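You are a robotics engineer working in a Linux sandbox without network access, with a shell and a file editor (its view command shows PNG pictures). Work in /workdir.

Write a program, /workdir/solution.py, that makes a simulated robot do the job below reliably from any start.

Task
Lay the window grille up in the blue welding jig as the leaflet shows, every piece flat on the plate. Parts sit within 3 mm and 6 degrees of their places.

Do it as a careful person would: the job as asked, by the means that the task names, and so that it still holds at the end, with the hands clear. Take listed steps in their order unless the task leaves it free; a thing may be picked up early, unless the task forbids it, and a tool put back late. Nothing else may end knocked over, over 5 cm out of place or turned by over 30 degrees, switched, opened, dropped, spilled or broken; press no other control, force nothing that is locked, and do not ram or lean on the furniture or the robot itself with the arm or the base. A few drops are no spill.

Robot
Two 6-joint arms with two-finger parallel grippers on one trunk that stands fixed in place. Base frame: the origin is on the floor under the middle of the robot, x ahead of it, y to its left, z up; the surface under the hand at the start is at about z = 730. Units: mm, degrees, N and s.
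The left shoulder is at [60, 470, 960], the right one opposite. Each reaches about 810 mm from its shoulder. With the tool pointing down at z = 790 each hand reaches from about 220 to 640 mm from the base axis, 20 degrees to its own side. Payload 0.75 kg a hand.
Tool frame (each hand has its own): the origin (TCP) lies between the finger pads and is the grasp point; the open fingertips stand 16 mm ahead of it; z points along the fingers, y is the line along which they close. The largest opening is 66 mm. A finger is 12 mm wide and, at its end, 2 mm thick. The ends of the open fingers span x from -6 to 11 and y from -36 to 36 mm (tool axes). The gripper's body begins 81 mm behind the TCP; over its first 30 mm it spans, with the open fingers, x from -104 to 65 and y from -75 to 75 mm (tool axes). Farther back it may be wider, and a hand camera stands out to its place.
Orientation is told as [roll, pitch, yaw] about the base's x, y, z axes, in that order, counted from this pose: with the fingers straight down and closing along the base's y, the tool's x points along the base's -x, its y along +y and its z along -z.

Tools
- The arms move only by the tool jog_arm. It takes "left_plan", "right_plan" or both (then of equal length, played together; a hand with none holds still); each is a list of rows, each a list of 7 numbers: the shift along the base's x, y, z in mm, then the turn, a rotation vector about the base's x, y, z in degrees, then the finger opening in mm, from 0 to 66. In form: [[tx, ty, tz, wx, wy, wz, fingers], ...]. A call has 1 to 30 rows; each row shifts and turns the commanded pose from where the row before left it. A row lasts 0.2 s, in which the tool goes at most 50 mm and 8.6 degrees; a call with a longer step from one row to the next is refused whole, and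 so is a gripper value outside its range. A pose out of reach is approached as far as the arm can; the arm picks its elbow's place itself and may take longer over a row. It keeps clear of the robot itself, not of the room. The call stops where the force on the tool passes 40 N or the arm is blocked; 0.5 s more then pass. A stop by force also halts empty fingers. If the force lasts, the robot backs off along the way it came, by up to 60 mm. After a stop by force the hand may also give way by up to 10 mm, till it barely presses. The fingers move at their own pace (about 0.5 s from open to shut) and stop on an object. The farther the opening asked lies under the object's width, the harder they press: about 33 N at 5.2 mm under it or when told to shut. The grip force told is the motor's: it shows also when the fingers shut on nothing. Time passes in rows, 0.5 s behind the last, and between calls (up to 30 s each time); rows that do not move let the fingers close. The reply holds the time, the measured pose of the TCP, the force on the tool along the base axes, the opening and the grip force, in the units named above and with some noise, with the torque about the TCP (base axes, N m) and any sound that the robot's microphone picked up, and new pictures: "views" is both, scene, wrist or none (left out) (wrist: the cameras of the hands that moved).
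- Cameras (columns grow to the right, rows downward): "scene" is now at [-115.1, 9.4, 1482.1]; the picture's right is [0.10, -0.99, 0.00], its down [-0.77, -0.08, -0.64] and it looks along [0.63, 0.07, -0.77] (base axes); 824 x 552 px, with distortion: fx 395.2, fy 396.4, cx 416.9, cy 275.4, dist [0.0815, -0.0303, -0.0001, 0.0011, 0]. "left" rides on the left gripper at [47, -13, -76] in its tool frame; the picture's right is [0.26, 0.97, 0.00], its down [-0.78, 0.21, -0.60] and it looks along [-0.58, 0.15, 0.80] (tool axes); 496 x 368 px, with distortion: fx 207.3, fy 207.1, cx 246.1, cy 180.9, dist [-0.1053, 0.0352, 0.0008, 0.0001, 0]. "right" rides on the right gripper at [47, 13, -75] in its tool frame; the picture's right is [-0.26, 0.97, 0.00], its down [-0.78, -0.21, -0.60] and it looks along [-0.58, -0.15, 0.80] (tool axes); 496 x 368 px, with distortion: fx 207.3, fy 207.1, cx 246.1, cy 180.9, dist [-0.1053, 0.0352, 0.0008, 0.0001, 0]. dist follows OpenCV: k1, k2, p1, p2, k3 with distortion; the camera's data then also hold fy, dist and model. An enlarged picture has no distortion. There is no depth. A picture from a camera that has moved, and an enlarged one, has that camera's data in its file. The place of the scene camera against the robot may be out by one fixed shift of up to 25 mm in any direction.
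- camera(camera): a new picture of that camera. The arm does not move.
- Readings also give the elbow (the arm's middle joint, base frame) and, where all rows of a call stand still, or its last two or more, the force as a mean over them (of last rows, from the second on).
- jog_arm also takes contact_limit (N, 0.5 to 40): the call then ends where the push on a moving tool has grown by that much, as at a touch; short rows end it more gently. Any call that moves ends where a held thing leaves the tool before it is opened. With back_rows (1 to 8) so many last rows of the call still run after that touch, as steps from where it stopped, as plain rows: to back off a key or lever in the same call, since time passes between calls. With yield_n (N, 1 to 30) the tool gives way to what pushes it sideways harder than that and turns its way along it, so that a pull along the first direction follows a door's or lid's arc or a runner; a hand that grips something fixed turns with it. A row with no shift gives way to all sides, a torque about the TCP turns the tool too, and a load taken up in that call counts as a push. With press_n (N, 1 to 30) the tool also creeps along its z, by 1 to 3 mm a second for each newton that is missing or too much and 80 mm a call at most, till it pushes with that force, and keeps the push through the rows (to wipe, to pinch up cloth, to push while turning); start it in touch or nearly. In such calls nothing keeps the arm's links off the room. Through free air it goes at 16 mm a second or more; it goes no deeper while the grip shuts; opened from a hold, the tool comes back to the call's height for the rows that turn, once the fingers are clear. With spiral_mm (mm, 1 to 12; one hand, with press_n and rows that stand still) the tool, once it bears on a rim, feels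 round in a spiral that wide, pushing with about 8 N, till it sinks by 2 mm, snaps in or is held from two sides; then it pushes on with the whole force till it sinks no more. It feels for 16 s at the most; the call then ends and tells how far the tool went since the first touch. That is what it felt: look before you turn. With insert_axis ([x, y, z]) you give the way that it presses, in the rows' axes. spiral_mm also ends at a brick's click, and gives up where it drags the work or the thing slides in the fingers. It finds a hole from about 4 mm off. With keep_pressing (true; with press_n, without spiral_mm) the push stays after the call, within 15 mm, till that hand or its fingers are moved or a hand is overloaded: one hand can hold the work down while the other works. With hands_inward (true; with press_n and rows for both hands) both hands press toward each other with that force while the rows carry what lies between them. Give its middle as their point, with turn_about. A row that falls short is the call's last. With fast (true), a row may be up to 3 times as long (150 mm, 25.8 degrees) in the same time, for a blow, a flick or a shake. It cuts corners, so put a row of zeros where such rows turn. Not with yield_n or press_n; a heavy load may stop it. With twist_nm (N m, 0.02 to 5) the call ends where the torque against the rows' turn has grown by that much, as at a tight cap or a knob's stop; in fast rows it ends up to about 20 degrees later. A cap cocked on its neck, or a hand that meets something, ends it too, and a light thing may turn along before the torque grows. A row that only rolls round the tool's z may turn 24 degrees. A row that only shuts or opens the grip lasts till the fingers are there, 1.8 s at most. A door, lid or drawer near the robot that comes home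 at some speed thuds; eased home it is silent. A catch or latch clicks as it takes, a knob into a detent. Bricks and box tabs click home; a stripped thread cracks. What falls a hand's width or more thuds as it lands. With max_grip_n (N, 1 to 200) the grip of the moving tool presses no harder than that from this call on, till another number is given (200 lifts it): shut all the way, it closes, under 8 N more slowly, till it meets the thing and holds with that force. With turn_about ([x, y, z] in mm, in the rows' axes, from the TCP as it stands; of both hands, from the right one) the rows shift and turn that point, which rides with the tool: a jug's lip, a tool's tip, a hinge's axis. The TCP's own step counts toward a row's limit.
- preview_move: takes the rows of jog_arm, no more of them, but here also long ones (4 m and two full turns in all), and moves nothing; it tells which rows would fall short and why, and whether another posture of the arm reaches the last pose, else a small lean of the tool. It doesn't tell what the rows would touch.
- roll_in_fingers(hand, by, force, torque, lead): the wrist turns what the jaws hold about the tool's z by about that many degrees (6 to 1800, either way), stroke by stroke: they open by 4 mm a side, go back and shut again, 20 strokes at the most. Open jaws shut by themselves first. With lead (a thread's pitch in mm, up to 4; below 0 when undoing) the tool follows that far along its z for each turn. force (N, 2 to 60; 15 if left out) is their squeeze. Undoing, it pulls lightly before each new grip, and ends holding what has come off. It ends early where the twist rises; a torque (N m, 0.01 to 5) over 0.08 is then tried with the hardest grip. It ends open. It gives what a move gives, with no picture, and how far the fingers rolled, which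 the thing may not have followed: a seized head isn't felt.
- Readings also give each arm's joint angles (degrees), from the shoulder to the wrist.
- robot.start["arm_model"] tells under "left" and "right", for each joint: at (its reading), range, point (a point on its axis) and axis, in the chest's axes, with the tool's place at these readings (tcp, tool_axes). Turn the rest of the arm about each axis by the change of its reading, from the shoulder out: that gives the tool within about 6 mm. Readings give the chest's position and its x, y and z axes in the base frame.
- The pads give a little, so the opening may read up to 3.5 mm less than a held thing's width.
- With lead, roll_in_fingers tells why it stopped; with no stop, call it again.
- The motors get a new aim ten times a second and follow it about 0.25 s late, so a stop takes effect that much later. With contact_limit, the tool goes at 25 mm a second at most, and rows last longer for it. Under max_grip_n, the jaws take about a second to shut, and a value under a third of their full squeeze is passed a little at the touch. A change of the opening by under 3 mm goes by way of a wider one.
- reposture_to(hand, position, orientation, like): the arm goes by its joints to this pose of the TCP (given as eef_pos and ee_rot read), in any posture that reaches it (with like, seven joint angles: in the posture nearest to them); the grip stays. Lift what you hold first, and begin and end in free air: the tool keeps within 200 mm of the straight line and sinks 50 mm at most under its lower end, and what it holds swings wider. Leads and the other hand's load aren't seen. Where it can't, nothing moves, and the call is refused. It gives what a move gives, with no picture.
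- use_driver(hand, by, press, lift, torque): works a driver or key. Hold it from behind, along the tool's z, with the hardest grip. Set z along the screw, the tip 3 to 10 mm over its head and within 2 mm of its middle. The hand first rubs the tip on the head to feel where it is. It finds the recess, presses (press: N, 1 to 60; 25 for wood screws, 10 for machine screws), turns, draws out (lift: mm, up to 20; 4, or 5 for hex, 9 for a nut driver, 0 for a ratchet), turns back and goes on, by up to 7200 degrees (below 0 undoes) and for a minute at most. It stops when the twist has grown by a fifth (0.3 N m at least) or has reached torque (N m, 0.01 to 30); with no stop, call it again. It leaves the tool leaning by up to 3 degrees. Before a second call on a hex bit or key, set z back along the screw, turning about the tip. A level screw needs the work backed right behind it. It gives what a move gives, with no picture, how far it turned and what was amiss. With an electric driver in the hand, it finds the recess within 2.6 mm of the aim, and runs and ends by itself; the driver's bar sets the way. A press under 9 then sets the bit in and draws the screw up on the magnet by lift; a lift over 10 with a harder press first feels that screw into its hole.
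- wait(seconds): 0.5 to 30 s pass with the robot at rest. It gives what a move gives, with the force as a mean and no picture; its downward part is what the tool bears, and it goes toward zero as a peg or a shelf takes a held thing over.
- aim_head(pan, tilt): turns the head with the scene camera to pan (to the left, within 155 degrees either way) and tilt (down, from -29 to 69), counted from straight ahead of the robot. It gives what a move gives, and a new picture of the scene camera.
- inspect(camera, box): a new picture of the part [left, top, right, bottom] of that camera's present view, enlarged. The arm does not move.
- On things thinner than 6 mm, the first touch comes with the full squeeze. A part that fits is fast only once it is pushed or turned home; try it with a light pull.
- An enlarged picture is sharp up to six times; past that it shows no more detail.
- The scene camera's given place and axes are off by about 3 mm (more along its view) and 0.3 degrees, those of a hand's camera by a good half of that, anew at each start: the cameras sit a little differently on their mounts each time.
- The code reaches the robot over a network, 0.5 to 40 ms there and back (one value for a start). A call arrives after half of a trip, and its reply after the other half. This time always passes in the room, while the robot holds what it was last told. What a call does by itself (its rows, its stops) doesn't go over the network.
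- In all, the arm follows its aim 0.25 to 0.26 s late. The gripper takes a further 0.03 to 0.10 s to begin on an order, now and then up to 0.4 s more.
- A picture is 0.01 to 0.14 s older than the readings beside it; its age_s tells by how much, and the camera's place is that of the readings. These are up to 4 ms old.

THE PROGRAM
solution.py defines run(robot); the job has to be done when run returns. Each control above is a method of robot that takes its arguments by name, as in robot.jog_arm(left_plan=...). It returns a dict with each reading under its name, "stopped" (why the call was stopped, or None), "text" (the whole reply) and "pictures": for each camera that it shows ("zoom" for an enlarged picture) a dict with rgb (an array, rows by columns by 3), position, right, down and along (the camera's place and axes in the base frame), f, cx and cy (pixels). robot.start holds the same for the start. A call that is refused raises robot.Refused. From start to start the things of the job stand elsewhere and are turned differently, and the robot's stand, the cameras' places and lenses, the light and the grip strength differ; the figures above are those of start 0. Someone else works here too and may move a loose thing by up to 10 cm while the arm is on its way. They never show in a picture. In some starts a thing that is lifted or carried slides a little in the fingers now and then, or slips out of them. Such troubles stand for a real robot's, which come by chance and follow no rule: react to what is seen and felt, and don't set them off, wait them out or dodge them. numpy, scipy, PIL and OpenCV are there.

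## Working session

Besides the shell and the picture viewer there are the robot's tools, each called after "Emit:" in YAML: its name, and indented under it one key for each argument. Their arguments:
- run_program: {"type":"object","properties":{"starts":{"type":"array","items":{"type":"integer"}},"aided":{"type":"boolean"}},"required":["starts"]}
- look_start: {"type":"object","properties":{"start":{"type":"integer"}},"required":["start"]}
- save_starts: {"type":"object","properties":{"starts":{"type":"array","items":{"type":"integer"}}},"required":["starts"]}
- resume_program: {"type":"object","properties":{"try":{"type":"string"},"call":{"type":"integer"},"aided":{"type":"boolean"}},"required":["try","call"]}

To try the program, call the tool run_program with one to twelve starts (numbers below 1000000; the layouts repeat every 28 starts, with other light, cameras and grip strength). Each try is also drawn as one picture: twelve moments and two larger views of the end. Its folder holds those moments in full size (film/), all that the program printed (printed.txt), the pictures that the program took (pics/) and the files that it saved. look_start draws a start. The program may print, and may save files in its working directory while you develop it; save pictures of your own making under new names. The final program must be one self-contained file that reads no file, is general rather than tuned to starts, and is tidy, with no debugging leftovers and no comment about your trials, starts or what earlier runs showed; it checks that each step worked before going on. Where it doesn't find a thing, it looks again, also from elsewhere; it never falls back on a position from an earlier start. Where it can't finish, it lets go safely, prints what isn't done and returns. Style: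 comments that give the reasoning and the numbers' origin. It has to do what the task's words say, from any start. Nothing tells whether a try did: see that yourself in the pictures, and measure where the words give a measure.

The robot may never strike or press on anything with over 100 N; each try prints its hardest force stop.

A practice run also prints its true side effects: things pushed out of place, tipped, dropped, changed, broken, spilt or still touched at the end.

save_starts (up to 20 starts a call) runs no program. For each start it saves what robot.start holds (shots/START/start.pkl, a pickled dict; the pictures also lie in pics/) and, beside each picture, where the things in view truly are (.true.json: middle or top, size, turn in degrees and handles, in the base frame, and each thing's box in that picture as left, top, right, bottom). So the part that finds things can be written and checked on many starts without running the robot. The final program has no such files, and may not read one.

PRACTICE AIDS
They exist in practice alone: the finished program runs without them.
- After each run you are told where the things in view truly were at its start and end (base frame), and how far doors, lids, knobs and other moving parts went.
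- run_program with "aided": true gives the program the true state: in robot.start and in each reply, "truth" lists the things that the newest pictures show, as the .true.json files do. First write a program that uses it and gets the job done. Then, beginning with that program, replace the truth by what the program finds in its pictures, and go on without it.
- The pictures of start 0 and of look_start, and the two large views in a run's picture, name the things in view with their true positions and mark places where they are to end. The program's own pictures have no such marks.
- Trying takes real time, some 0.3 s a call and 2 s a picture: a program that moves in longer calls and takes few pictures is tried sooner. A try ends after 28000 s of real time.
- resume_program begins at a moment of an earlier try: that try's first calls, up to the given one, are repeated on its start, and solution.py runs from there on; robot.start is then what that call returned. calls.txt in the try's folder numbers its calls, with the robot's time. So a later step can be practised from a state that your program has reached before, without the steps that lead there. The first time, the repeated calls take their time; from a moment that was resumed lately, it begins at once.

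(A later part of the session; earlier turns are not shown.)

View /tmp/m.png

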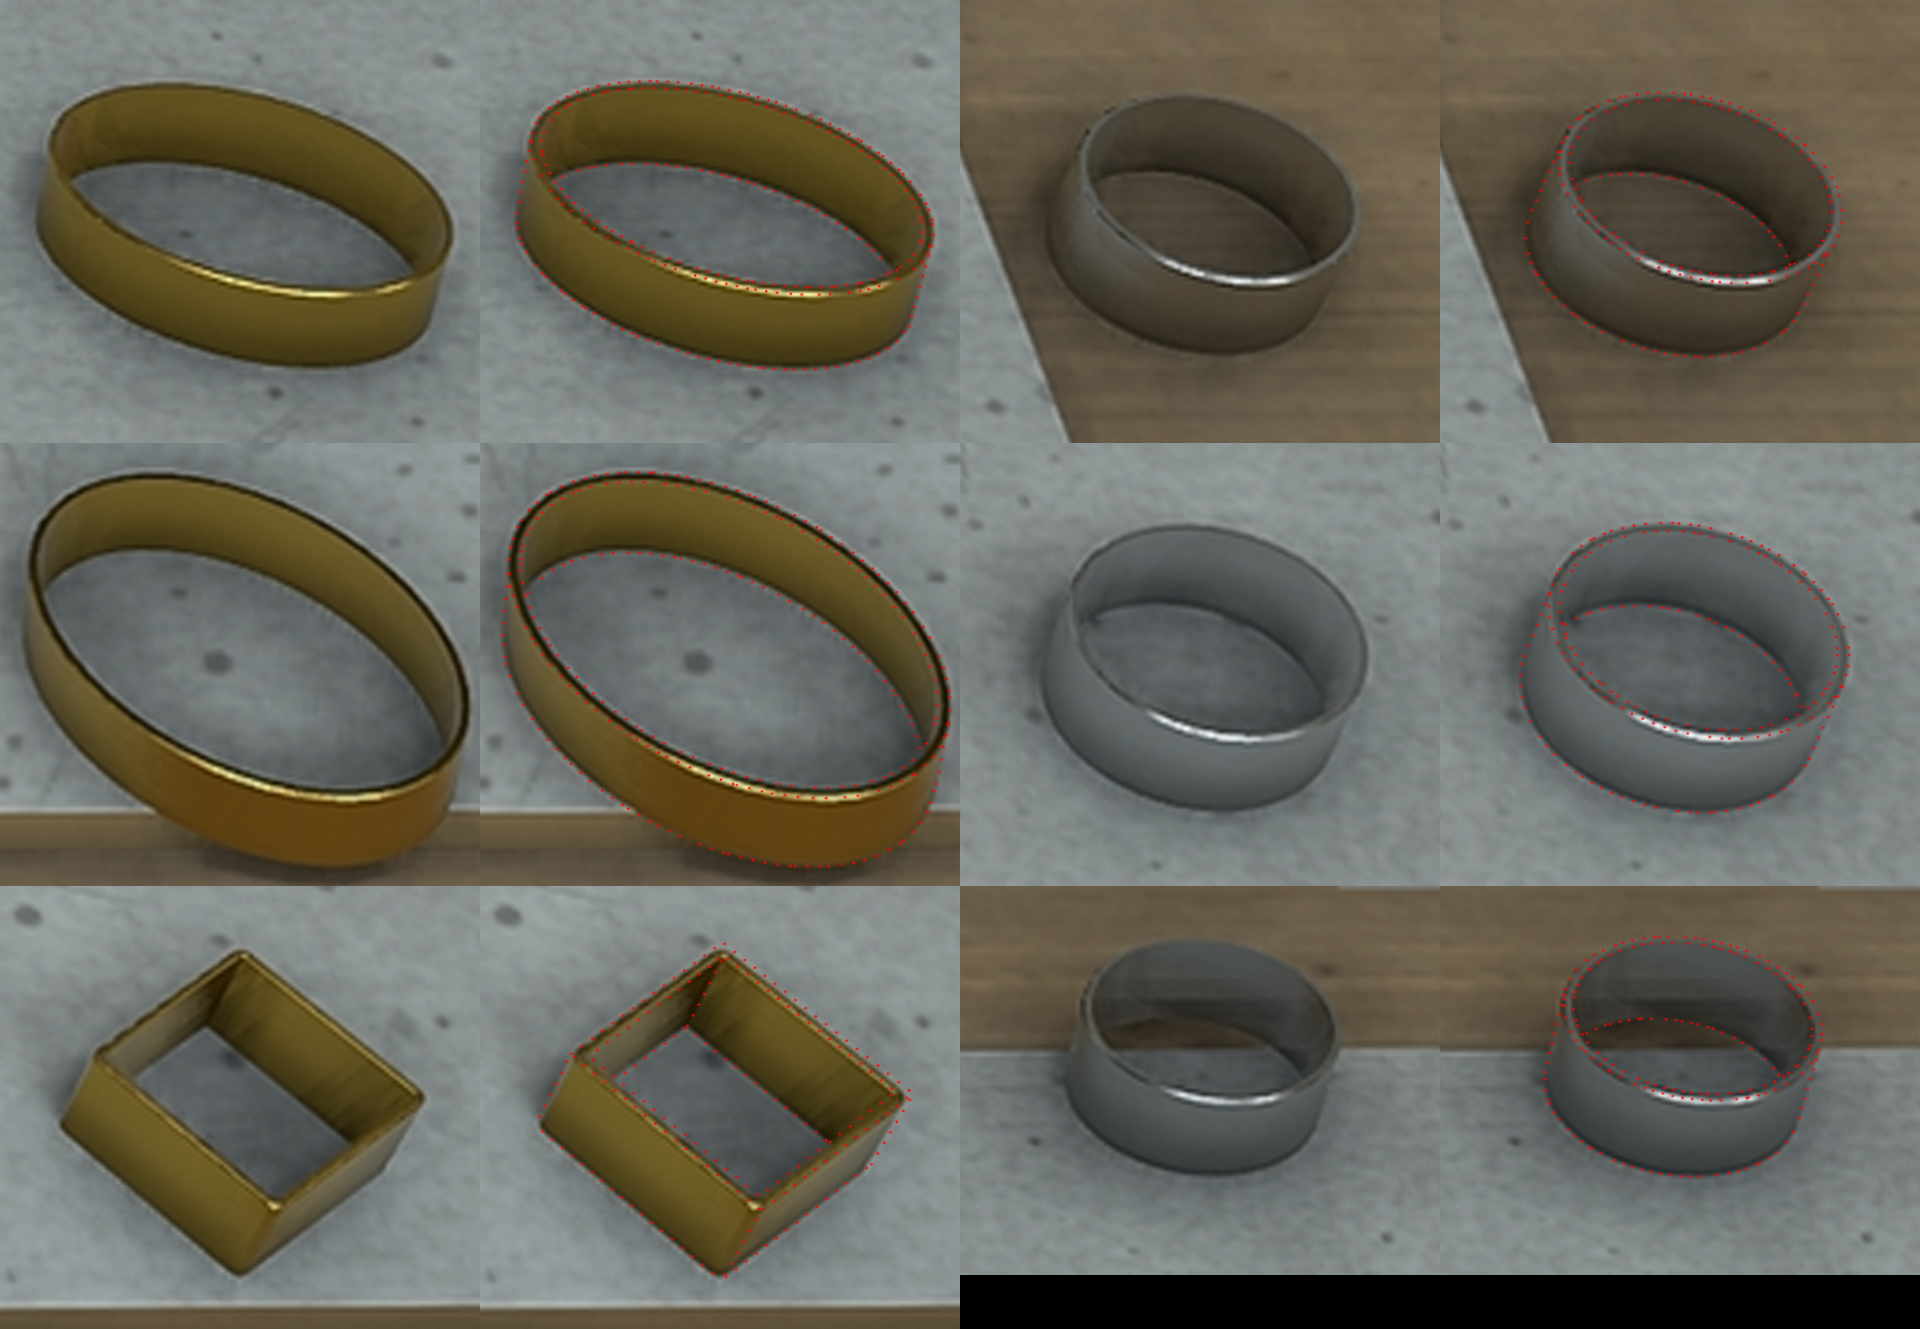

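```bash
cd /workdir; ls; ls src dev runs; cat src/10_geometry.py src/20_shapes.py src/30_kinematics.py
```

```text
dev
pics
runs
shots
solution.py
src
start0
dev:
an1.py
an2.py
an3.py
an4.py
an5.py
b1.py
base0.py
calarm.pkl
calarm.py
calarm2.py
caljig.py
dbg.py
e1.py
e2.py
e3.py
e4.py
e5.py
e6.py
fing.pkl
fing.py
fing2.py
go.sh
kin0.py
left_id.npz
mont.py
plot.py
right_id.npz
servo0.py
st.py
t1.py
t2.py
vis0.py
x1.py
x2.py
x3.py
x4.py
xarm.py

runs:
002_start1
004_start0
005_start2
006_start2
007_start2
008_start2
009_start0
009_start2
009_start5
009_start8
010_start8
011_start8
012_start8
013_start8
014_start8

src:
10_geometry.py
20_shapes.py
30_kinematics.py
40_vision.py
45_finding.py
import itertools

import cv2
import numpy as np
from scipy import ndimage
from scipy.optimize import least_squares
from scipy.spatial import ConvexHull
from scipy.spatial.transform import Rotation

inv = np.linalg.inv
norm = np.linalg.norm


# ----------------------------------------------------------------------------------------------
# Poses: 4 x 4 matrices in mm; angles in degrees.
# ----------------------------------------------------------------------------------------------

def shift(x=0.0, y=0.0, z=0.0):
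    pose = np.eye(4)
    pose[:3, 3] = x, y, z
    return pose


def turn(x=0.0, y=0.0, z=0.0):
    """The pose that turns by this rotation vector."""
    pose = np.eye(4)
    pose[:3, :3] = cv2.Rodrigues(np.radians(np.array([x, y, z], float)))[0]
    return pose


def motion(v):
    """A shift and a rotation vector, six numbers, as a pose."""
    return shift(*v[:3]) @ turn(*v[3:])


def numbers(pose):
    """The reverse of motion()."""
    return np.r_[pose[:3, 3], Rotation.from_matrix(pose[:3, :3]).as_rotvec(degrees=True)]


def nudged(pose, v):
    """The pose shifted along, and turned in its place about, the outer frame's axes."""
    return shift(*(pose[:3, 3] + v[:3])) @ turn(*v[3:]) @ shift(*-pose[:3, 3]) @ pose


def gap(start, end):
    """The six numbers with which nudged() takes start to end."""
    return np.r_[end[:3, 3] - start[:3, 3], numbers(end @ inv(start))[3:]]


def carry(pose, points):
    """Points taken through a pose, or through a stack of poses."""
    points = np.asarray(points, float)
    if pose.ndim == 2:
        return points @ pose[:3, :3].T + pose[:3, 3]
    return points @ pose[..., :3, :3].swapaxes(-1, -2) + pose[..., None, :3, 3]


def heading(pose):
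    return np.degrees(np.arctan2(pose[1, 0], pose[0, 0]))


def tilt(pose):
    return np.degrees(np.arccos(np.clip(abs(pose[2, 2]), 0, 1)))


def unit(v):
    return v / np.maximum(norm(v, axis=-1, keepdims=True), 1e-9)


def corners(x, y, z):
    return np.array(list(itertools.product(x, y, z)), float)


# ----------------------------------------------------------------------------------------------
# Shapes. The sizes were measured in enlarged pictures of the parts, the jig and the gripper.
# ----------------------------------------------------------------------------------------------

class Shape:
    """A rigid thing: convex solids that hide what lies behind them, and edges that may show.

    An edge is its two ends and the normals of the two faces that meet in it.
    """

    def __init__(self, solids, edges=None):
        hulls = [ConvexHull(points) for points in solids]
        self.solids = [hull.points[hull.vertices] for hull in hulls]
        self.points = np.concatenate(self.solids)
        self.radius = norm(self.points, axis=1).max()
        faces = [np.unique(hull.equations.round(5), axis=0) for hull in hulls]
        most = max(map(len, faces))
        self.planes = np.array([np.resize(face, (most, 4)) for face in faces])
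        if edges is None:
            edges = [[*hull.points[np.delete(hull.simplices[i], k)], *hull.equations[[i, j], :3]]
                     for hull in hulls for i, others in enumerate(hull.neighbors)
                     for k, j in enumerate(others) if i < j]
        edges = np.array(edges, float)
        bend = (edges[:, 2] * edges[:, 3]).sum(1)
        self.edges = edges[bend < 0.9999]
        self.sharp = bend[bend < 0.9999] < 0.6       # a milder bend shows only as an outline

    def hides(self, points, eye, margin):
        """Which points (in the shape's own frame) cannot be seen from the eye."""
        rays = unit(eye - points)
        near = np.flatnonzero(norm(np.cross(points, rays), axis=1) < self.radius + 2)
        hidden = np.zeros(len(points), bool)
        at_point = np.moveaxis(self.planes[..., :3] @ points[near].T, -1, 0) + self.planes[..., 3] - margin
        at_eye = self.planes[..., :3] @ eye + self.planes[..., 3] - margin
        cross = at_point / (at_point - at_eye + 1e-12)
        enter = np.where(at_point > 0, np.where(at_eye > 0, 2, cross), 0).max(-1)
        leave = np.where(at_eye > 0, cross, 1).min(-1)
        hidden[near] = (enter < leave).any(-1)
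        return hidden


def tube_shape(length, mitred):
    """Along x; a mitred tube has its long side at +y. Rounded corners make it look 0.3 mm slimmer."""
    half, back = 9.85, 19.7 * mitred
    return Shape([np.r_[corners((-length / 2, length / 2), [half], (-half, half)),
                        corners((back - length / 2, length / 2 - back), [-half], (-half, half))]])


def ring_shape(outer, inner):
    """A strip 20 mm high between two anticlockwise outlines."""
    up, solids, edges = np.array([0, 0, 1.0]), [], []
    loops = [np.c_[outline, np.zeros(len(outline))] for outline in (outer, inner)]
    for i in range(len(outer)):
        solids.append([loop[k] + up * z for loop in loops for k in (i - 1, i) for z in (-10, 10)])
        for loop, out in zip(loops, (1, -1)):
            before, a, b = loop[i - 2], loop[i - 1], loop[i]
            wall = out * unit(np.cross(b - a, up))
            edges += [[a + up * z, b + up * z, wall, np.sign(z) * up] for z in (-10, 10)]
            edges.append([a - up * 10, a + up * 10, wall, out * unit(np.cross(a - before, up))])
    return Shape(solids, edges)


def ellipse(a, b, count=40):
    angles = np.arange(count) * 2 * np.pi / count
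    return np.c_[a * np.cos(angles), b * np.sin(angles)]


def square(half):
    return np.array([[1, 1], [-1, 1], [-1, -1], [1, -1]]) * half


def box_shape(x, y, z):
    return Shape([corners(x, y, z)])


def pin_shape(radius, height):
    rings = [(1, 0), (1, height - radius), (0.8, height - 0.4 * radius), (0.35, height - 0.06 * radius)]
    return Shape([np.concatenate([np.c_[ellipse(radius * k, radius * k, 10), np.full(10, z)]
                                  for k, z in rings])])


class Kind:
    """A sort of part. Its frame is in its middle, with z up when it lies as it has to."""

    def __init__(self, name, count, shape, width, spins, rolls=(0, 180)):
        self.name, self.count, self.shape, self.width = name, count, shape, width
        self.is_tube = width == 20
        self.is_mitred = self.is_tube and len(spins) == 1
        self.is_round = len(spins) > 4
        self.spins = np.array([turn(z=angle) for angle in spins])
        self.flips = np.array([turn(y=angle) if self.is_mitred else turn(x=angle) for angle in rolls])
        self.body = [(shape, np.eye(4))]

    def upright(self, pose):
        """Of the poses that look the same, the one whose z points up the most."""
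        alike = pose @ self.flips
        return alike[np.argmax(alike[:, 2, 2])]


LONG = Kind("long mitred tube", 2, tube_shape(237.7, True), 20, [0])
SHORT = Kind("short mitred tube", 2, tube_shape(196.7, True), 20, [0])
BAR = Kind("square-cut tube", 2, tube_shape(157, False), 20, [0, 180], (0, 90, 180, 270))
SQUARE = Kind("brass square", 2, ring_shape(square(19), square(17)), 38, [0, 90, 180, 270])
HOOP = Kind("round hoop", 4, ring_shape(ellipse(26, 26), ellipse(24, 24)), 52, range(0, 360, 15))
OVAL = Kind("brass oval", 2, ring_shape(ellipse(39, 26), ellipse(37, 24)), 52, [0, 180])
KINDS = [LONG, SHORT, BAR, SQUARE, HOOP, OVAL]           # in the order of the leaflet's steps

# The jig's frame is in the middle of the plate's top, with x along its long side. Plate and job
# board are each 12 mm thick; the board's frame is in the middle of its top.
SLAB = 12.0
SIGNS = list(itertools.product((-1, 1), (-1, 1)))
PLATE = Shape([np.r_[corners((-145, 145), (-125, 125), (-SLAB, -1)),
                     corners((-144.2, 144.2), (-124.2, 124.2), [0])]])
BLOCK = Shape([np.r_[corners((-18, 18), (-7, 7), (0, 8)), corners((-14, 14), (-3, 3), [12])]])
STOP_PIN, SQUARE_PIN = pin_shape(2.5, 8.5), pin_shape(2.0, 7.3)
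BLOCK_PLACES = ([shift(i * 98.2, j * 107.05) for i, j in SIGNS]
                + [shift(i * 127.4, j * 77.9) @ turn(z=90) for i, j in SIGNS])
JIG = ([(PLATE, np.eye(4))] + [(BLOCK, place) for place in BLOCK_PLACES]
       + [(STOP_PIN, shift(i * x, j * 76.4)) for i, j in SIGNS for x in (23.6, 49.5, 96.75)]
       + [(SQUARE_PIN, shift(i * 73.1, j * 18.57)) for i, j in SIGNS])
BOARD_HALF = np.array([430.0, 200.0])
BOARD = [(box_shape((-430, 430), (-200, 200), (-SLAB, 0)), np.eye(4))]

# One finger in the tool's frame, with y counted outward from its gripping face: a pointed blade
# on a thick root. Each row is a section: its z, then its span in x and in y.
FINGER_SECTIONS = [(16, 0, 8.5, 0, 2), (13.5, -0.5, 9, 0, 3), (-38, -15, 18.5, 5, 19), (-60, -21, 20, 7, 24.5),
                   (-42, 15, 24, 6, 24.5), (-50, -18, 29, 6, 24.5), (-81, -21, 21, 7, 25)]
FINGERS = {side: Shape([np.concatenate([corners((x0, x1), (side * y0, side * y1), [z])
                                        for z, x0, x1, y0, y1 in sections])
                        for sections in (FINGER_SECTIONS[:2], FINGER_SECTIONS[1:4], FINGER_SECTIONS[3:])])
           for side in (-1, 1)}
TIP = np.array([4.0, 0.0, 16.0])                          # midway between the fingertips
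# The rest of the hand: the fingers' rail, the bracket at -x, the camera at +x and the wrist.
PALM = Shape([corners((-32, 32), (-75, 75), (-115, -81)), corners((-104, 0), (-28, 28), (-150, -81)),
              corners((32, 65), (-26, 26), (-100, -68)), corners((-38, 38), (-38, 38), (-235, -115))])
LINK = box_shape((-30, 330), (-38, 38), (-38, 38))


def placed(body, pose):
    """A body (a list of shapes with their poses) moved as a whole."""
    return [(shape, pose @ place) for shape, place in body]


def finger_body(opening):
    return [(FINGERS[side], shift(y=side * opening / 2)) for side in (-1, 1)]


# ----------------------------------------------------------------------------------------------
# Kinematics. The arm is a waist, a shoulder, an elbow and a roll-pitch-roll wrist whose axes meet
# in one point, so it can be solved in closed form. The lengths follow from robot.start["arm_model"]
# and the angles are counted my own way: all zero has the upper arm upright, the forearm in line
# with it and the hand in line with the forearm.
# ----------------------------------------------------------------------------------------------

SHOULDERS = {"left": np.array([60.0, 470.0, 960.0]), "right": np.array([60.0, -470.0, 960.0])}
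UPPER_ARM, FOREARM, HAND = 305.9, 300.0, 199.8
DOWN = turn(y=180)                       # the tool's axes when its orientation reads [0, 0, 0]
FLANGE = turn(y=90)[:3, :3]              # the tool's axes in those of the last joint
# Some degrees inside the joints' stops; an elbow bent by under 22 degrees has no say in the reach.
JOINT_LOW = np.array([-150, -60, 22, -100, 12, -168])
JOINT_HIGH = np.array([150, 80, 135, 100, 120, 168])


def about(axis, degrees):
    """Rotation matrices about a coordinate axis, for any array of angles."""
    c, s = np.cos(np.radians(degrees)), np.sin(np.radians(degrees))
    i, j = (axis + 1) % 3, (axis + 2) % 3
    m = np.zeros(np.shape(degrees) + (3, 3))
    m[..., axis, axis] = 1
    m[..., i, i], m[..., i, j], m[..., j, i], m[..., j, j] = c, -s, s, c
    return m


def forward(side, q):
    """The tool's pose at joint angles q (six numbers, or rows of six)."""
    q = np.asarray(q, float)
    upper = about(2, q[..., 0]) @ about(1, q[..., 1])
    fore = upper @ about(1, q[..., 2] - 90)
    hand = fore @ about(0, q[..., 3]) @ about(1, q[..., 4]) @ about(0, q[..., 5])
    pose = np.zeros(q.shape[:-1] + (4, 4))
    pose[..., :3, :3] = hand @ FLANGE
    pose[..., :3, 3] = (SHOULDERS[side] + upper[..., 2] * UPPER_ARM + fore[..., 0] * FOREARM
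                        + hand[..., 0] * HAND)
    pose[..., 3, 3] = 1
    return pose


def joints(side, pose):
    """The joint angles, elbow up, for a pose or a stack of poses; beyond reach the elbow is 0."""
    w = pose[..., :3, 3] - pose[..., :3, 2] * HAND - SHOULDERS[side]
    cosine = ((w * w).sum(-1) - UPPER_ARM ** 2 - FOREARM ** 2) / (2 * UPPER_ARM * FOREARM)
    elbow = np.arccos(np.clip(cosine, -1, 1))
    waist = np.degrees(np.arctan2(w[..., 1], w[..., 0]))
    shoulder = np.degrees(np.arctan2(np.hypot(w[..., 0], w[..., 1]), w[..., 2])
                          - np.arctan2(FOREARM * np.sin(elbow), UPPER_ARM + FOREARM * np.cos(elbow)))
    elbow = np.degrees(elbow)
    fore = about(2, waist) @ about(1, shoulder + elbow - 90)
    m = fore.swapaxes(-1, -2) @ pose[..., :3, :3] @ FLANGE.T
    wrist = [np.arctan2(m[..., 1, 0], -m[..., 2, 0]), np.arccos(np.clip(m[..., 0, 0], -1, 1)),
             np.arctan2(m[..., 0, 1], m[..., 0, 2])]
    return np.stack([waist, shoulder, elbow, *np.degrees(wrist)], -1)


def leeway(q):
    """How far the joint nearest to its limit is from it; below 0 the pose is out of reach."""
    return np.minimum(q - JOINT_LOW, JOINT_HIGH - q).min(-1)


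def jacobian(side, q):
    """mm and degrees of the tool for each degree of each joint."""
    here = forward(side, q)
    return np.array([gap(here, there) for there in forward(side, q + np.eye(6) * 0.01)]).T / 0.01
```

```bash
cd /workdir; cat src/40_vision.py
```

```text
# ----------------------------------------------------------------------------------------------
# Seeing. Light and colour differ from day to day and the steel mirrors what is round it, so things
# are known by their edges: a model's edges are laid over the picture and moved till they match.
# ----------------------------------------------------------------------------------------------

RANDOM = np.random.default_rng(0)
BINS = 8                     # edge directions that the coarse search tells apart
FAINT = 0.020                # step in log brightness per pixel that counts as half an edge


class View:
    """An undistorted picture, its camera's pose, and what stands in the way in it."""

    def __init__(self, picture, pose, cover=()):
        self.rgb, self.f = picture["rgb"], picture["f"]
        self.centre = np.array([picture["cx"], picture["cy"]])
        self.size = np.array(self.rgb.shape[1::-1])
        self.pose, self.cover = pose, list(cover)
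        # Steps in brightness and in two colour differences; the logarithm makes them
        # independent of how strong and how tinted the light is.
        log = cv2.GaussianBlur(np.log(self.rgb.astype(np.float32) + 14), (0, 0), 0.7)
        mixed = cv2.transform(log, np.array([[0.33, 0.34, 0.33], [0.9, -0.9, 0], [0.4, 0.4, -0.8]]))
        gx, gy = (cv2.Scharr(mixed, -1, *order, scale=1 / 32) for order in ((1, 0), (0, 1)))
        self.tensor = np.dstack([(gx * gx).sum(-1), (gx * gy).sum(-1), (gy * gy).sum(-1)])
        self.thin, self.maps = None, {}

    def pixels(self, points):
        local = carry(inv(self.pose), points)
        return local[..., :2] / np.maximum(local[..., 2:], 1) * self.f + self.centre

    def at_height(self, pixels, z):
        """Where the rays of these pixels meet the height z."""
        rays = np.c_[(pixels - self.centre) / self.f, np.ones(len(pixels))] @ self.pose[:3, :3].T
        return self.pose[:3, 3] + rays * ((z - self.pose[2, 3]) / np.minimum(rays[:, 2], -0.05))[:, None]

    def mute(self, body, pose):
        """Weakens the edges of a known thing till they speak neither for nor against another."""
        mask = np.zeros(self.tensor.shape[:2], np.uint8)
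        for pixel in self.pixels(carry(pose, self.marks(body, pose, 1.0)[0])):
            cv2.circle(mask, tuple(np.rint(pixel).astype(int)), 4, 1, -1)
        excess = (self.tensor[..., 0] + self.tensor[..., 2]) / (0.9 * FAINT) ** 2
        self.tensor /= np.maximum(excess * mask, 1)[..., None]
        self.thin, self.maps = None, {}

    def mute_bare(self):
        """Weakens grain and scratches: from afar, parts and their shadows are darker than the bench."""
        log = np.log(cv2.medianBlur(self.rgb, 3).astype(np.float32) + 14)
        smooth = cv2.morphologyEx(cv2.GaussianBlur(log, (0, 0), 1.5), cv2.MORPH_OPEN, np.ones((5, 5)))
        dark = (cv2.morphologyEx(smooth, cv2.MORPH_CLOSE, np.ones((75, 75))) - log).max(-1)
        dark = cv2.dilate(cv2.erode(dark, np.ones((2, 2))), np.ones((11, 11)))
        self.tensor *= np.clip(dark / 0.14 - 0.8, 0.25, 1)[..., None] ** 2
        self.thin, self.maps = None, {}

    def ridges(self):
        """Edges thinned to one pixel: their strength from 0 to 1, and the angle of their normals."""
        if self.thin is None:
            xx, xy, yy = cv2.split(cv2.GaussianBlur(self.tensor, (0, 0), 0.6))
            step = np.sqrt(np.hypot(xx - yy, 2 * xy))
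            xx, xy, yy = cv2.split(cv2.GaussianBlur(self.tensor, (0, 0), 1.3))
            angle = np.arctan2(2 * xy, xx - yy) / 2
            grid = np.indices(step.shape, np.float32)
            beside = [cv2.remap(step, grid[1] + k * np.cos(angle), grid[0] + k * np.sin(angle), cv2.INTER_LINEAR)
                      for k in (-1, 1)]
            self.thin = (step >= np.maximum(*beside)) * step ** 2 / (step ** 2 + FAINT ** 2), angle
        return self.thin

    def nearness(self, blur):
        """For each direction, a map of how near a strong edge is; it fades by e over blur pixels."""
        if blur not in self.maps:
            strength, angle = self.ridges()
            layers, cross = [], cv2.getStructuringElement(cv2.MORPH_CROSS, (3, 3))
            for k in range(BINS):
                layer = (255 * strength * np.clip(3.6 * np.cos(2 * angle - 2 * np.pi * k / BINS) - 2.2, 0, 1))
                layer = layer.astype(np.uint8)
                for i in range(int(2.5 * blur)):
                    wider = cv2.dilate(layer, cross if i % 2 else None)
                    layer = np.maximum(layer, cv2.convertScaleAbs(wider, alpha=np.exp(-1 / blur)))
                layer[[0, -1]] = layer[:, [0, -1]] = 0            # marks beyond the picture end up here
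                layers.append(layer)
            self.maps[blur] = np.array(layers)
        return self.maps[blur]

    def marks(self, body, pose, spacing):
        """Points on those edges of the body that this view shows, with the edges' directions."""
        eye = carry(inv(pose), self.pose[:3, 3])
        starts, runs = [], []
        for shape, place in body:
            a, b, first, second = np.moveaxis(shape.edges @ place[:3, :3].T, 1, 0)
            sight = unit(eye - place[:3, 3] - a)
            first, second = (first * sight).sum(1) > 0, (second * sight).sum(1) > 0
            shows = np.where(shape.sharp, first | second, first != second)
            starts.append(a[shows] + place[:3, 3])
            runs.append((b - a)[shows])
        starts, runs = np.concatenate(starts), np.concatenate(runs)
        # Marks are spread evenly along the edges as the eye sees them, so an edge seen end on has few.
        lengths = norm(np.cross(runs, unit(eye - starts - runs / 2)), axis=1)
        ends = np.cumsum(lengths)
        along = np.arange(spacing / 2, ends[-1], spacing)
        edge = np.searchsorted(ends, along)
        points = starts[edge] + runs[edge] * ((ends[edge] - along) / lengths[edge])[:, None]
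        pixels = self.pixels(carry(pose, points))
        seen = np.flatnonzero(((pixels > 4) & (pixels < self.size - 5)).all(1))
        for things, margin in ((placed(self.cover, inv(pose)), 0.7), (body, -0.12)):
            for shape, place in things:
                back = inv(place)
                seen = seen[~shape.hides(carry(back, points[seen]), carry(back, eye), margin)]
        return points[seen], unit(runs[edge[seen]])

    def match(self, points, tangents, poses, blur):
        """For each of a stack of poses, how near its marks come to like edges, from 0 to 1."""
        local = (inv(self.pose) @ poses).astype(np.float32)
        turned = local[:, :3, :3].swapaxes(1, 2)
        x, y, z = np.moveaxis(points.astype(np.float32) @ turned + local[:, None, :3, 3], -1, 0)
        dx, dy, dz = np.moveaxis(tangents.astype(np.float32) @ turned, -1, 0)
        direction = np.rint(np.arctan2(dx * z - x * dz, y * dz - dy * z) * (BINS / np.pi)).astype(int) % BINS
        scale = self.f / np.maximum(z, 1)
        column = np.clip(x * scale + self.centre[0] + 0.5, 0, self.size[0] - 1).astype(int)
        row = np.clip(y * scale + self.centre[1] + 0.5, 0, self.size[1] - 1).astype(int)
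        return self.nearness(blur)[direction, row, column] @ (shares(tangents) / 255)

    def offsets(self, points, tangents, pose, reach):
        """How far, in mm across each mark, the likeliest edge lies, and how strong it is.

        Also gives how the marks move across themselves with the pose, and a pixel's size there.
        """
        world, tangents = carry(pose, points), tangents @ pose[:3, :3].T
        sight = world - self.pose[:3, 3]
        across = unit(np.cross(sight, tangents))
        pixels = self.pixels(world)
        run = unit(self.pixels(world + 0.1 * tangents) - pixels)
        normal = np.c_[-run[:, 1], run[:, 0]]
        pixel = 0.1 / ((self.pixels(world + 0.1 * across) - pixels) * normal).sum(1)
        width = np.maximum(reach / abs(pixel), 1.0)[:, None]
        steps = np.arange(-np.ceil(4 * width.max()) - 1, np.ceil(4 * width.max()) + 2) / 2
        profile = 0
        for side in (-1.5, 0, 1.5):
            grid = (pixels + side * run)[:, None] + normal[:, None] * steps[:, None]
            profile = profile + cv2.remap(self.tensor, grid.astype(np.float32), None, cv2.INTER_LINEAR) / 3
        xx, xy, yy = np.moveaxis(profile, -1, 0)
        nx, ny = normal[:, :1], normal[:, 1:]
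        step = np.sqrt(np.maximum((xx - yy) * (nx * nx - ny * ny) + 4 * xy * nx * ny, 0))
        step = ndimage.gaussian_filter1d(step, 1.0, axis=1)
        before, here, after = step[:, :-2], step[:, 1:-1], step[:, 2:]
        strength = (here >= before) * (here > after) * here ** 2 / (here ** 2 + FAINT ** 2)
        best = np.argmax(strength * np.exp(-0.5 * (steps[1:-1] / width) ** 2), axis=1)
        before, here, after, strength = (v[np.arange(len(best)), best] for v in (before, here, after, strength))
        found = steps[1:-1][best] + np.clip((after - before) / (2 * here - before - after + 1e-9), -1, 1) / 4
        lever = np.radians(np.cross(world - pose[:3, 3], across))
        return found * pixel, strength, np.c_[across, lever], abs(pixel)


def shares(tangents):
    """Weights that give rare directions more say: a tube's short ends tell it from a mere line."""
    weights = ((tangents @ tangents.T) ** 16).sum(1) ** -0.5
    return weights / weights.sum()


def spread(shifts, turns, frame=None):
    """How uncertain a pose is, in mm and degrees along the axes of frame (else the world's)."""
    axes = np.eye(3) if frame is None else frame[:3, :3]
    return np.kron(np.eye(2), axes) * np.r_[np.broadcast_to(shifts, 3), np.broadcast_to(turns, 3)]


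def scattered(pose, changes):
    """nudged() for many rows of six numbers at once."""
    poses = np.tile(pose, (len(changes), 1, 1))
    poses[:, :3, :3] = Rotation.from_rotvec(changes[:, 3:], degrees=True).as_matrix() @ pose[:3, :3]
    poses[:, :3, 3] += changes[:, :3]
    return poses


class Fit:
    """A body's pose as the views show it, starting from a guess that is uncertain by doubt.

    support is the share of its visible edges that lie on edges of the pictures (of each picture:
    supports), seen their length in mm, and covariance what is left of the doubt.
    """

    def __init__(self, body, guess, doubt, views, search=True):
        self.body, self.guess, self.doubt, self.views = body, guess, doubt, views
        self.spacing = np.clip(max(shape.radius for shape, _ in body) / 18, 1.5, 2.5)
        self.settle(self.search() if search else np.zeros(6))

    def search(self):
        """Tries thousands of poses at random, in ever closer swarms round the best so far."""
        marks = [view.marks(self.body, self.guess, self.spacing) for view in self.views]
        picks = [RANDOM.permutation(len(points))[:140] for points, _ in marks]
        total = sum(map(len, picks))
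        best = np.zeros((1, 6))
        if total < 8:
            return best[0]
        stray = norm(np.r_[self.doubt[:3].ravel(), np.radians(self.doubt[3:].ravel()) * 40]) / 2
        for scale, count in ((1.0, 2500), (0.45, 1200), (0.22, 700), (0.1, 500)):
            tries = best[RANDOM.integers(len(best), size=count)] + scale * RANDOM.normal(size=(count, 6))
            tries = np.r_[best, tries]
            poses = scattered(self.guess, tries @ self.doubt.T)
            score = -0.004 * (tries ** 2).sum(1)
            for view, (points, tangents), pick in zip(self.views, marks, picks):
                if len(pick):
                    pixel = norm(carry(self.guess, points).mean(0) - view.pose[:3, 3]) / view.f
                    blur = min((2, 5, 12), key=lambda b: abs(np.log(b * pixel / (0.55 * scale * stray))))
                    score += view.match(points[pick], tangents[pick], poses, blur) * len(pick) / total
            best = tries[np.argsort(-score)[:count // 60]]
        return best[0]

    def settle(self, state):
        """Weighted least squares on the nearest edges, with an ever shorter reach."""
        for i, reach in enumerate((1.2, 0.8, 0.55, 0.4, 0.3)):
            pose = nudged(self.guess, self.doubt @ state)
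            if i % 2 == 0:
                marks = [view.marks(self.body, pose, self.spacing) for view in self.views]
            normal, pull, hits = np.eye(6), -state, []
            for view, (points, tangents) in zip(self.views, marks):
                if len(points) == 0:
                    hits.append(np.zeros(0))
                    continue
                offset, strength, slope, pixel = view.offsets(points, tangents, pose, reach)
                error = np.hypot(0.2, 0.4 * pixel)
                hit = strength / (1 + (offset / np.maximum(1.3 * reach, 2 * error)) ** 4)
                # Errors go together over some 15 mm of an edge, so so much counts as one reading.
                slope = slope @ self.doubt
                weighted = slope.T * hit * self.spacing / 15 / error ** 2
                normal, pull = normal + weighted @ slope, pull + weighted @ offset
                hits.append(hit)
            state = state + np.linalg.solve(normal, pull)
        self.pose = nudged(self.guess, self.doubt @ state)
        self.covariance = self.doubt @ inv(normal) @ self.doubt.T
        self.supports = [hit @ shares(tangents) if len(hit) else 0 for hit, (_, tangents) in zip(hits, marks)]
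        counts = np.array([len(hit) for hit in hits])
        self.seen, self.support = counts.sum() * self.spacing, counts @ self.supports / max(counts.sum(), 1)
        self.surprise = norm(state)

    def error(self, direction):
        """The standard deviation of the position along a direction."""
        return np.sqrt(direction @ self.covariance[:3, :3] @ direction)


def given_pose(picture):
    """The camera's pose as the picture tells it."""
    pose = shift(*picture["position"])
    pose[:3, :3] = Rotation.from_matrix(np.array([picture[k] for k in ("right", "down", "along")]).T).as_matrix()
    return pose


def stitched(pictures):
    """Enlargements from one camera pose, joined into one wide picture."""
    f = np.mean([p["f"] for p in pictures])
    spans = np.array([(np.array([[0, 0], p["rgb"].shape[1::-1]]) - [p["cx"], p["cy"]]) * f / p["f"] for p in pictures])
    low = spans[:, 0].min(0)
    size = tuple((spans[:, 1].max(0) - low).astype(int))
    total, weights = 0, 0
    for p, span in zip(pictures, spans):
        warp = np.c_[np.eye(2) * f / p["f"], span[0] - low]
        rows, columns = (np.minimum(np.arange(n) + 1, n - np.arange(n)) for n in p["rgb"].shape[:2])
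        weight = cv2.warpAffine(np.minimum.outer(rows, columns).astype(np.float32), warp, size)[..., None] + 1e-4
        total = total + weight * cv2.warpAffine(p["rgb"], warp, size, flags=cv2.INTER_CUBIC,
                                                borderMode=cv2.BORDER_REPLICATE)
        weights = weights + weight
    return dict(pictures[0], rgb=(total / weights).astype(np.uint8), f=f, cx=-low[0], cy=-low[1])
```

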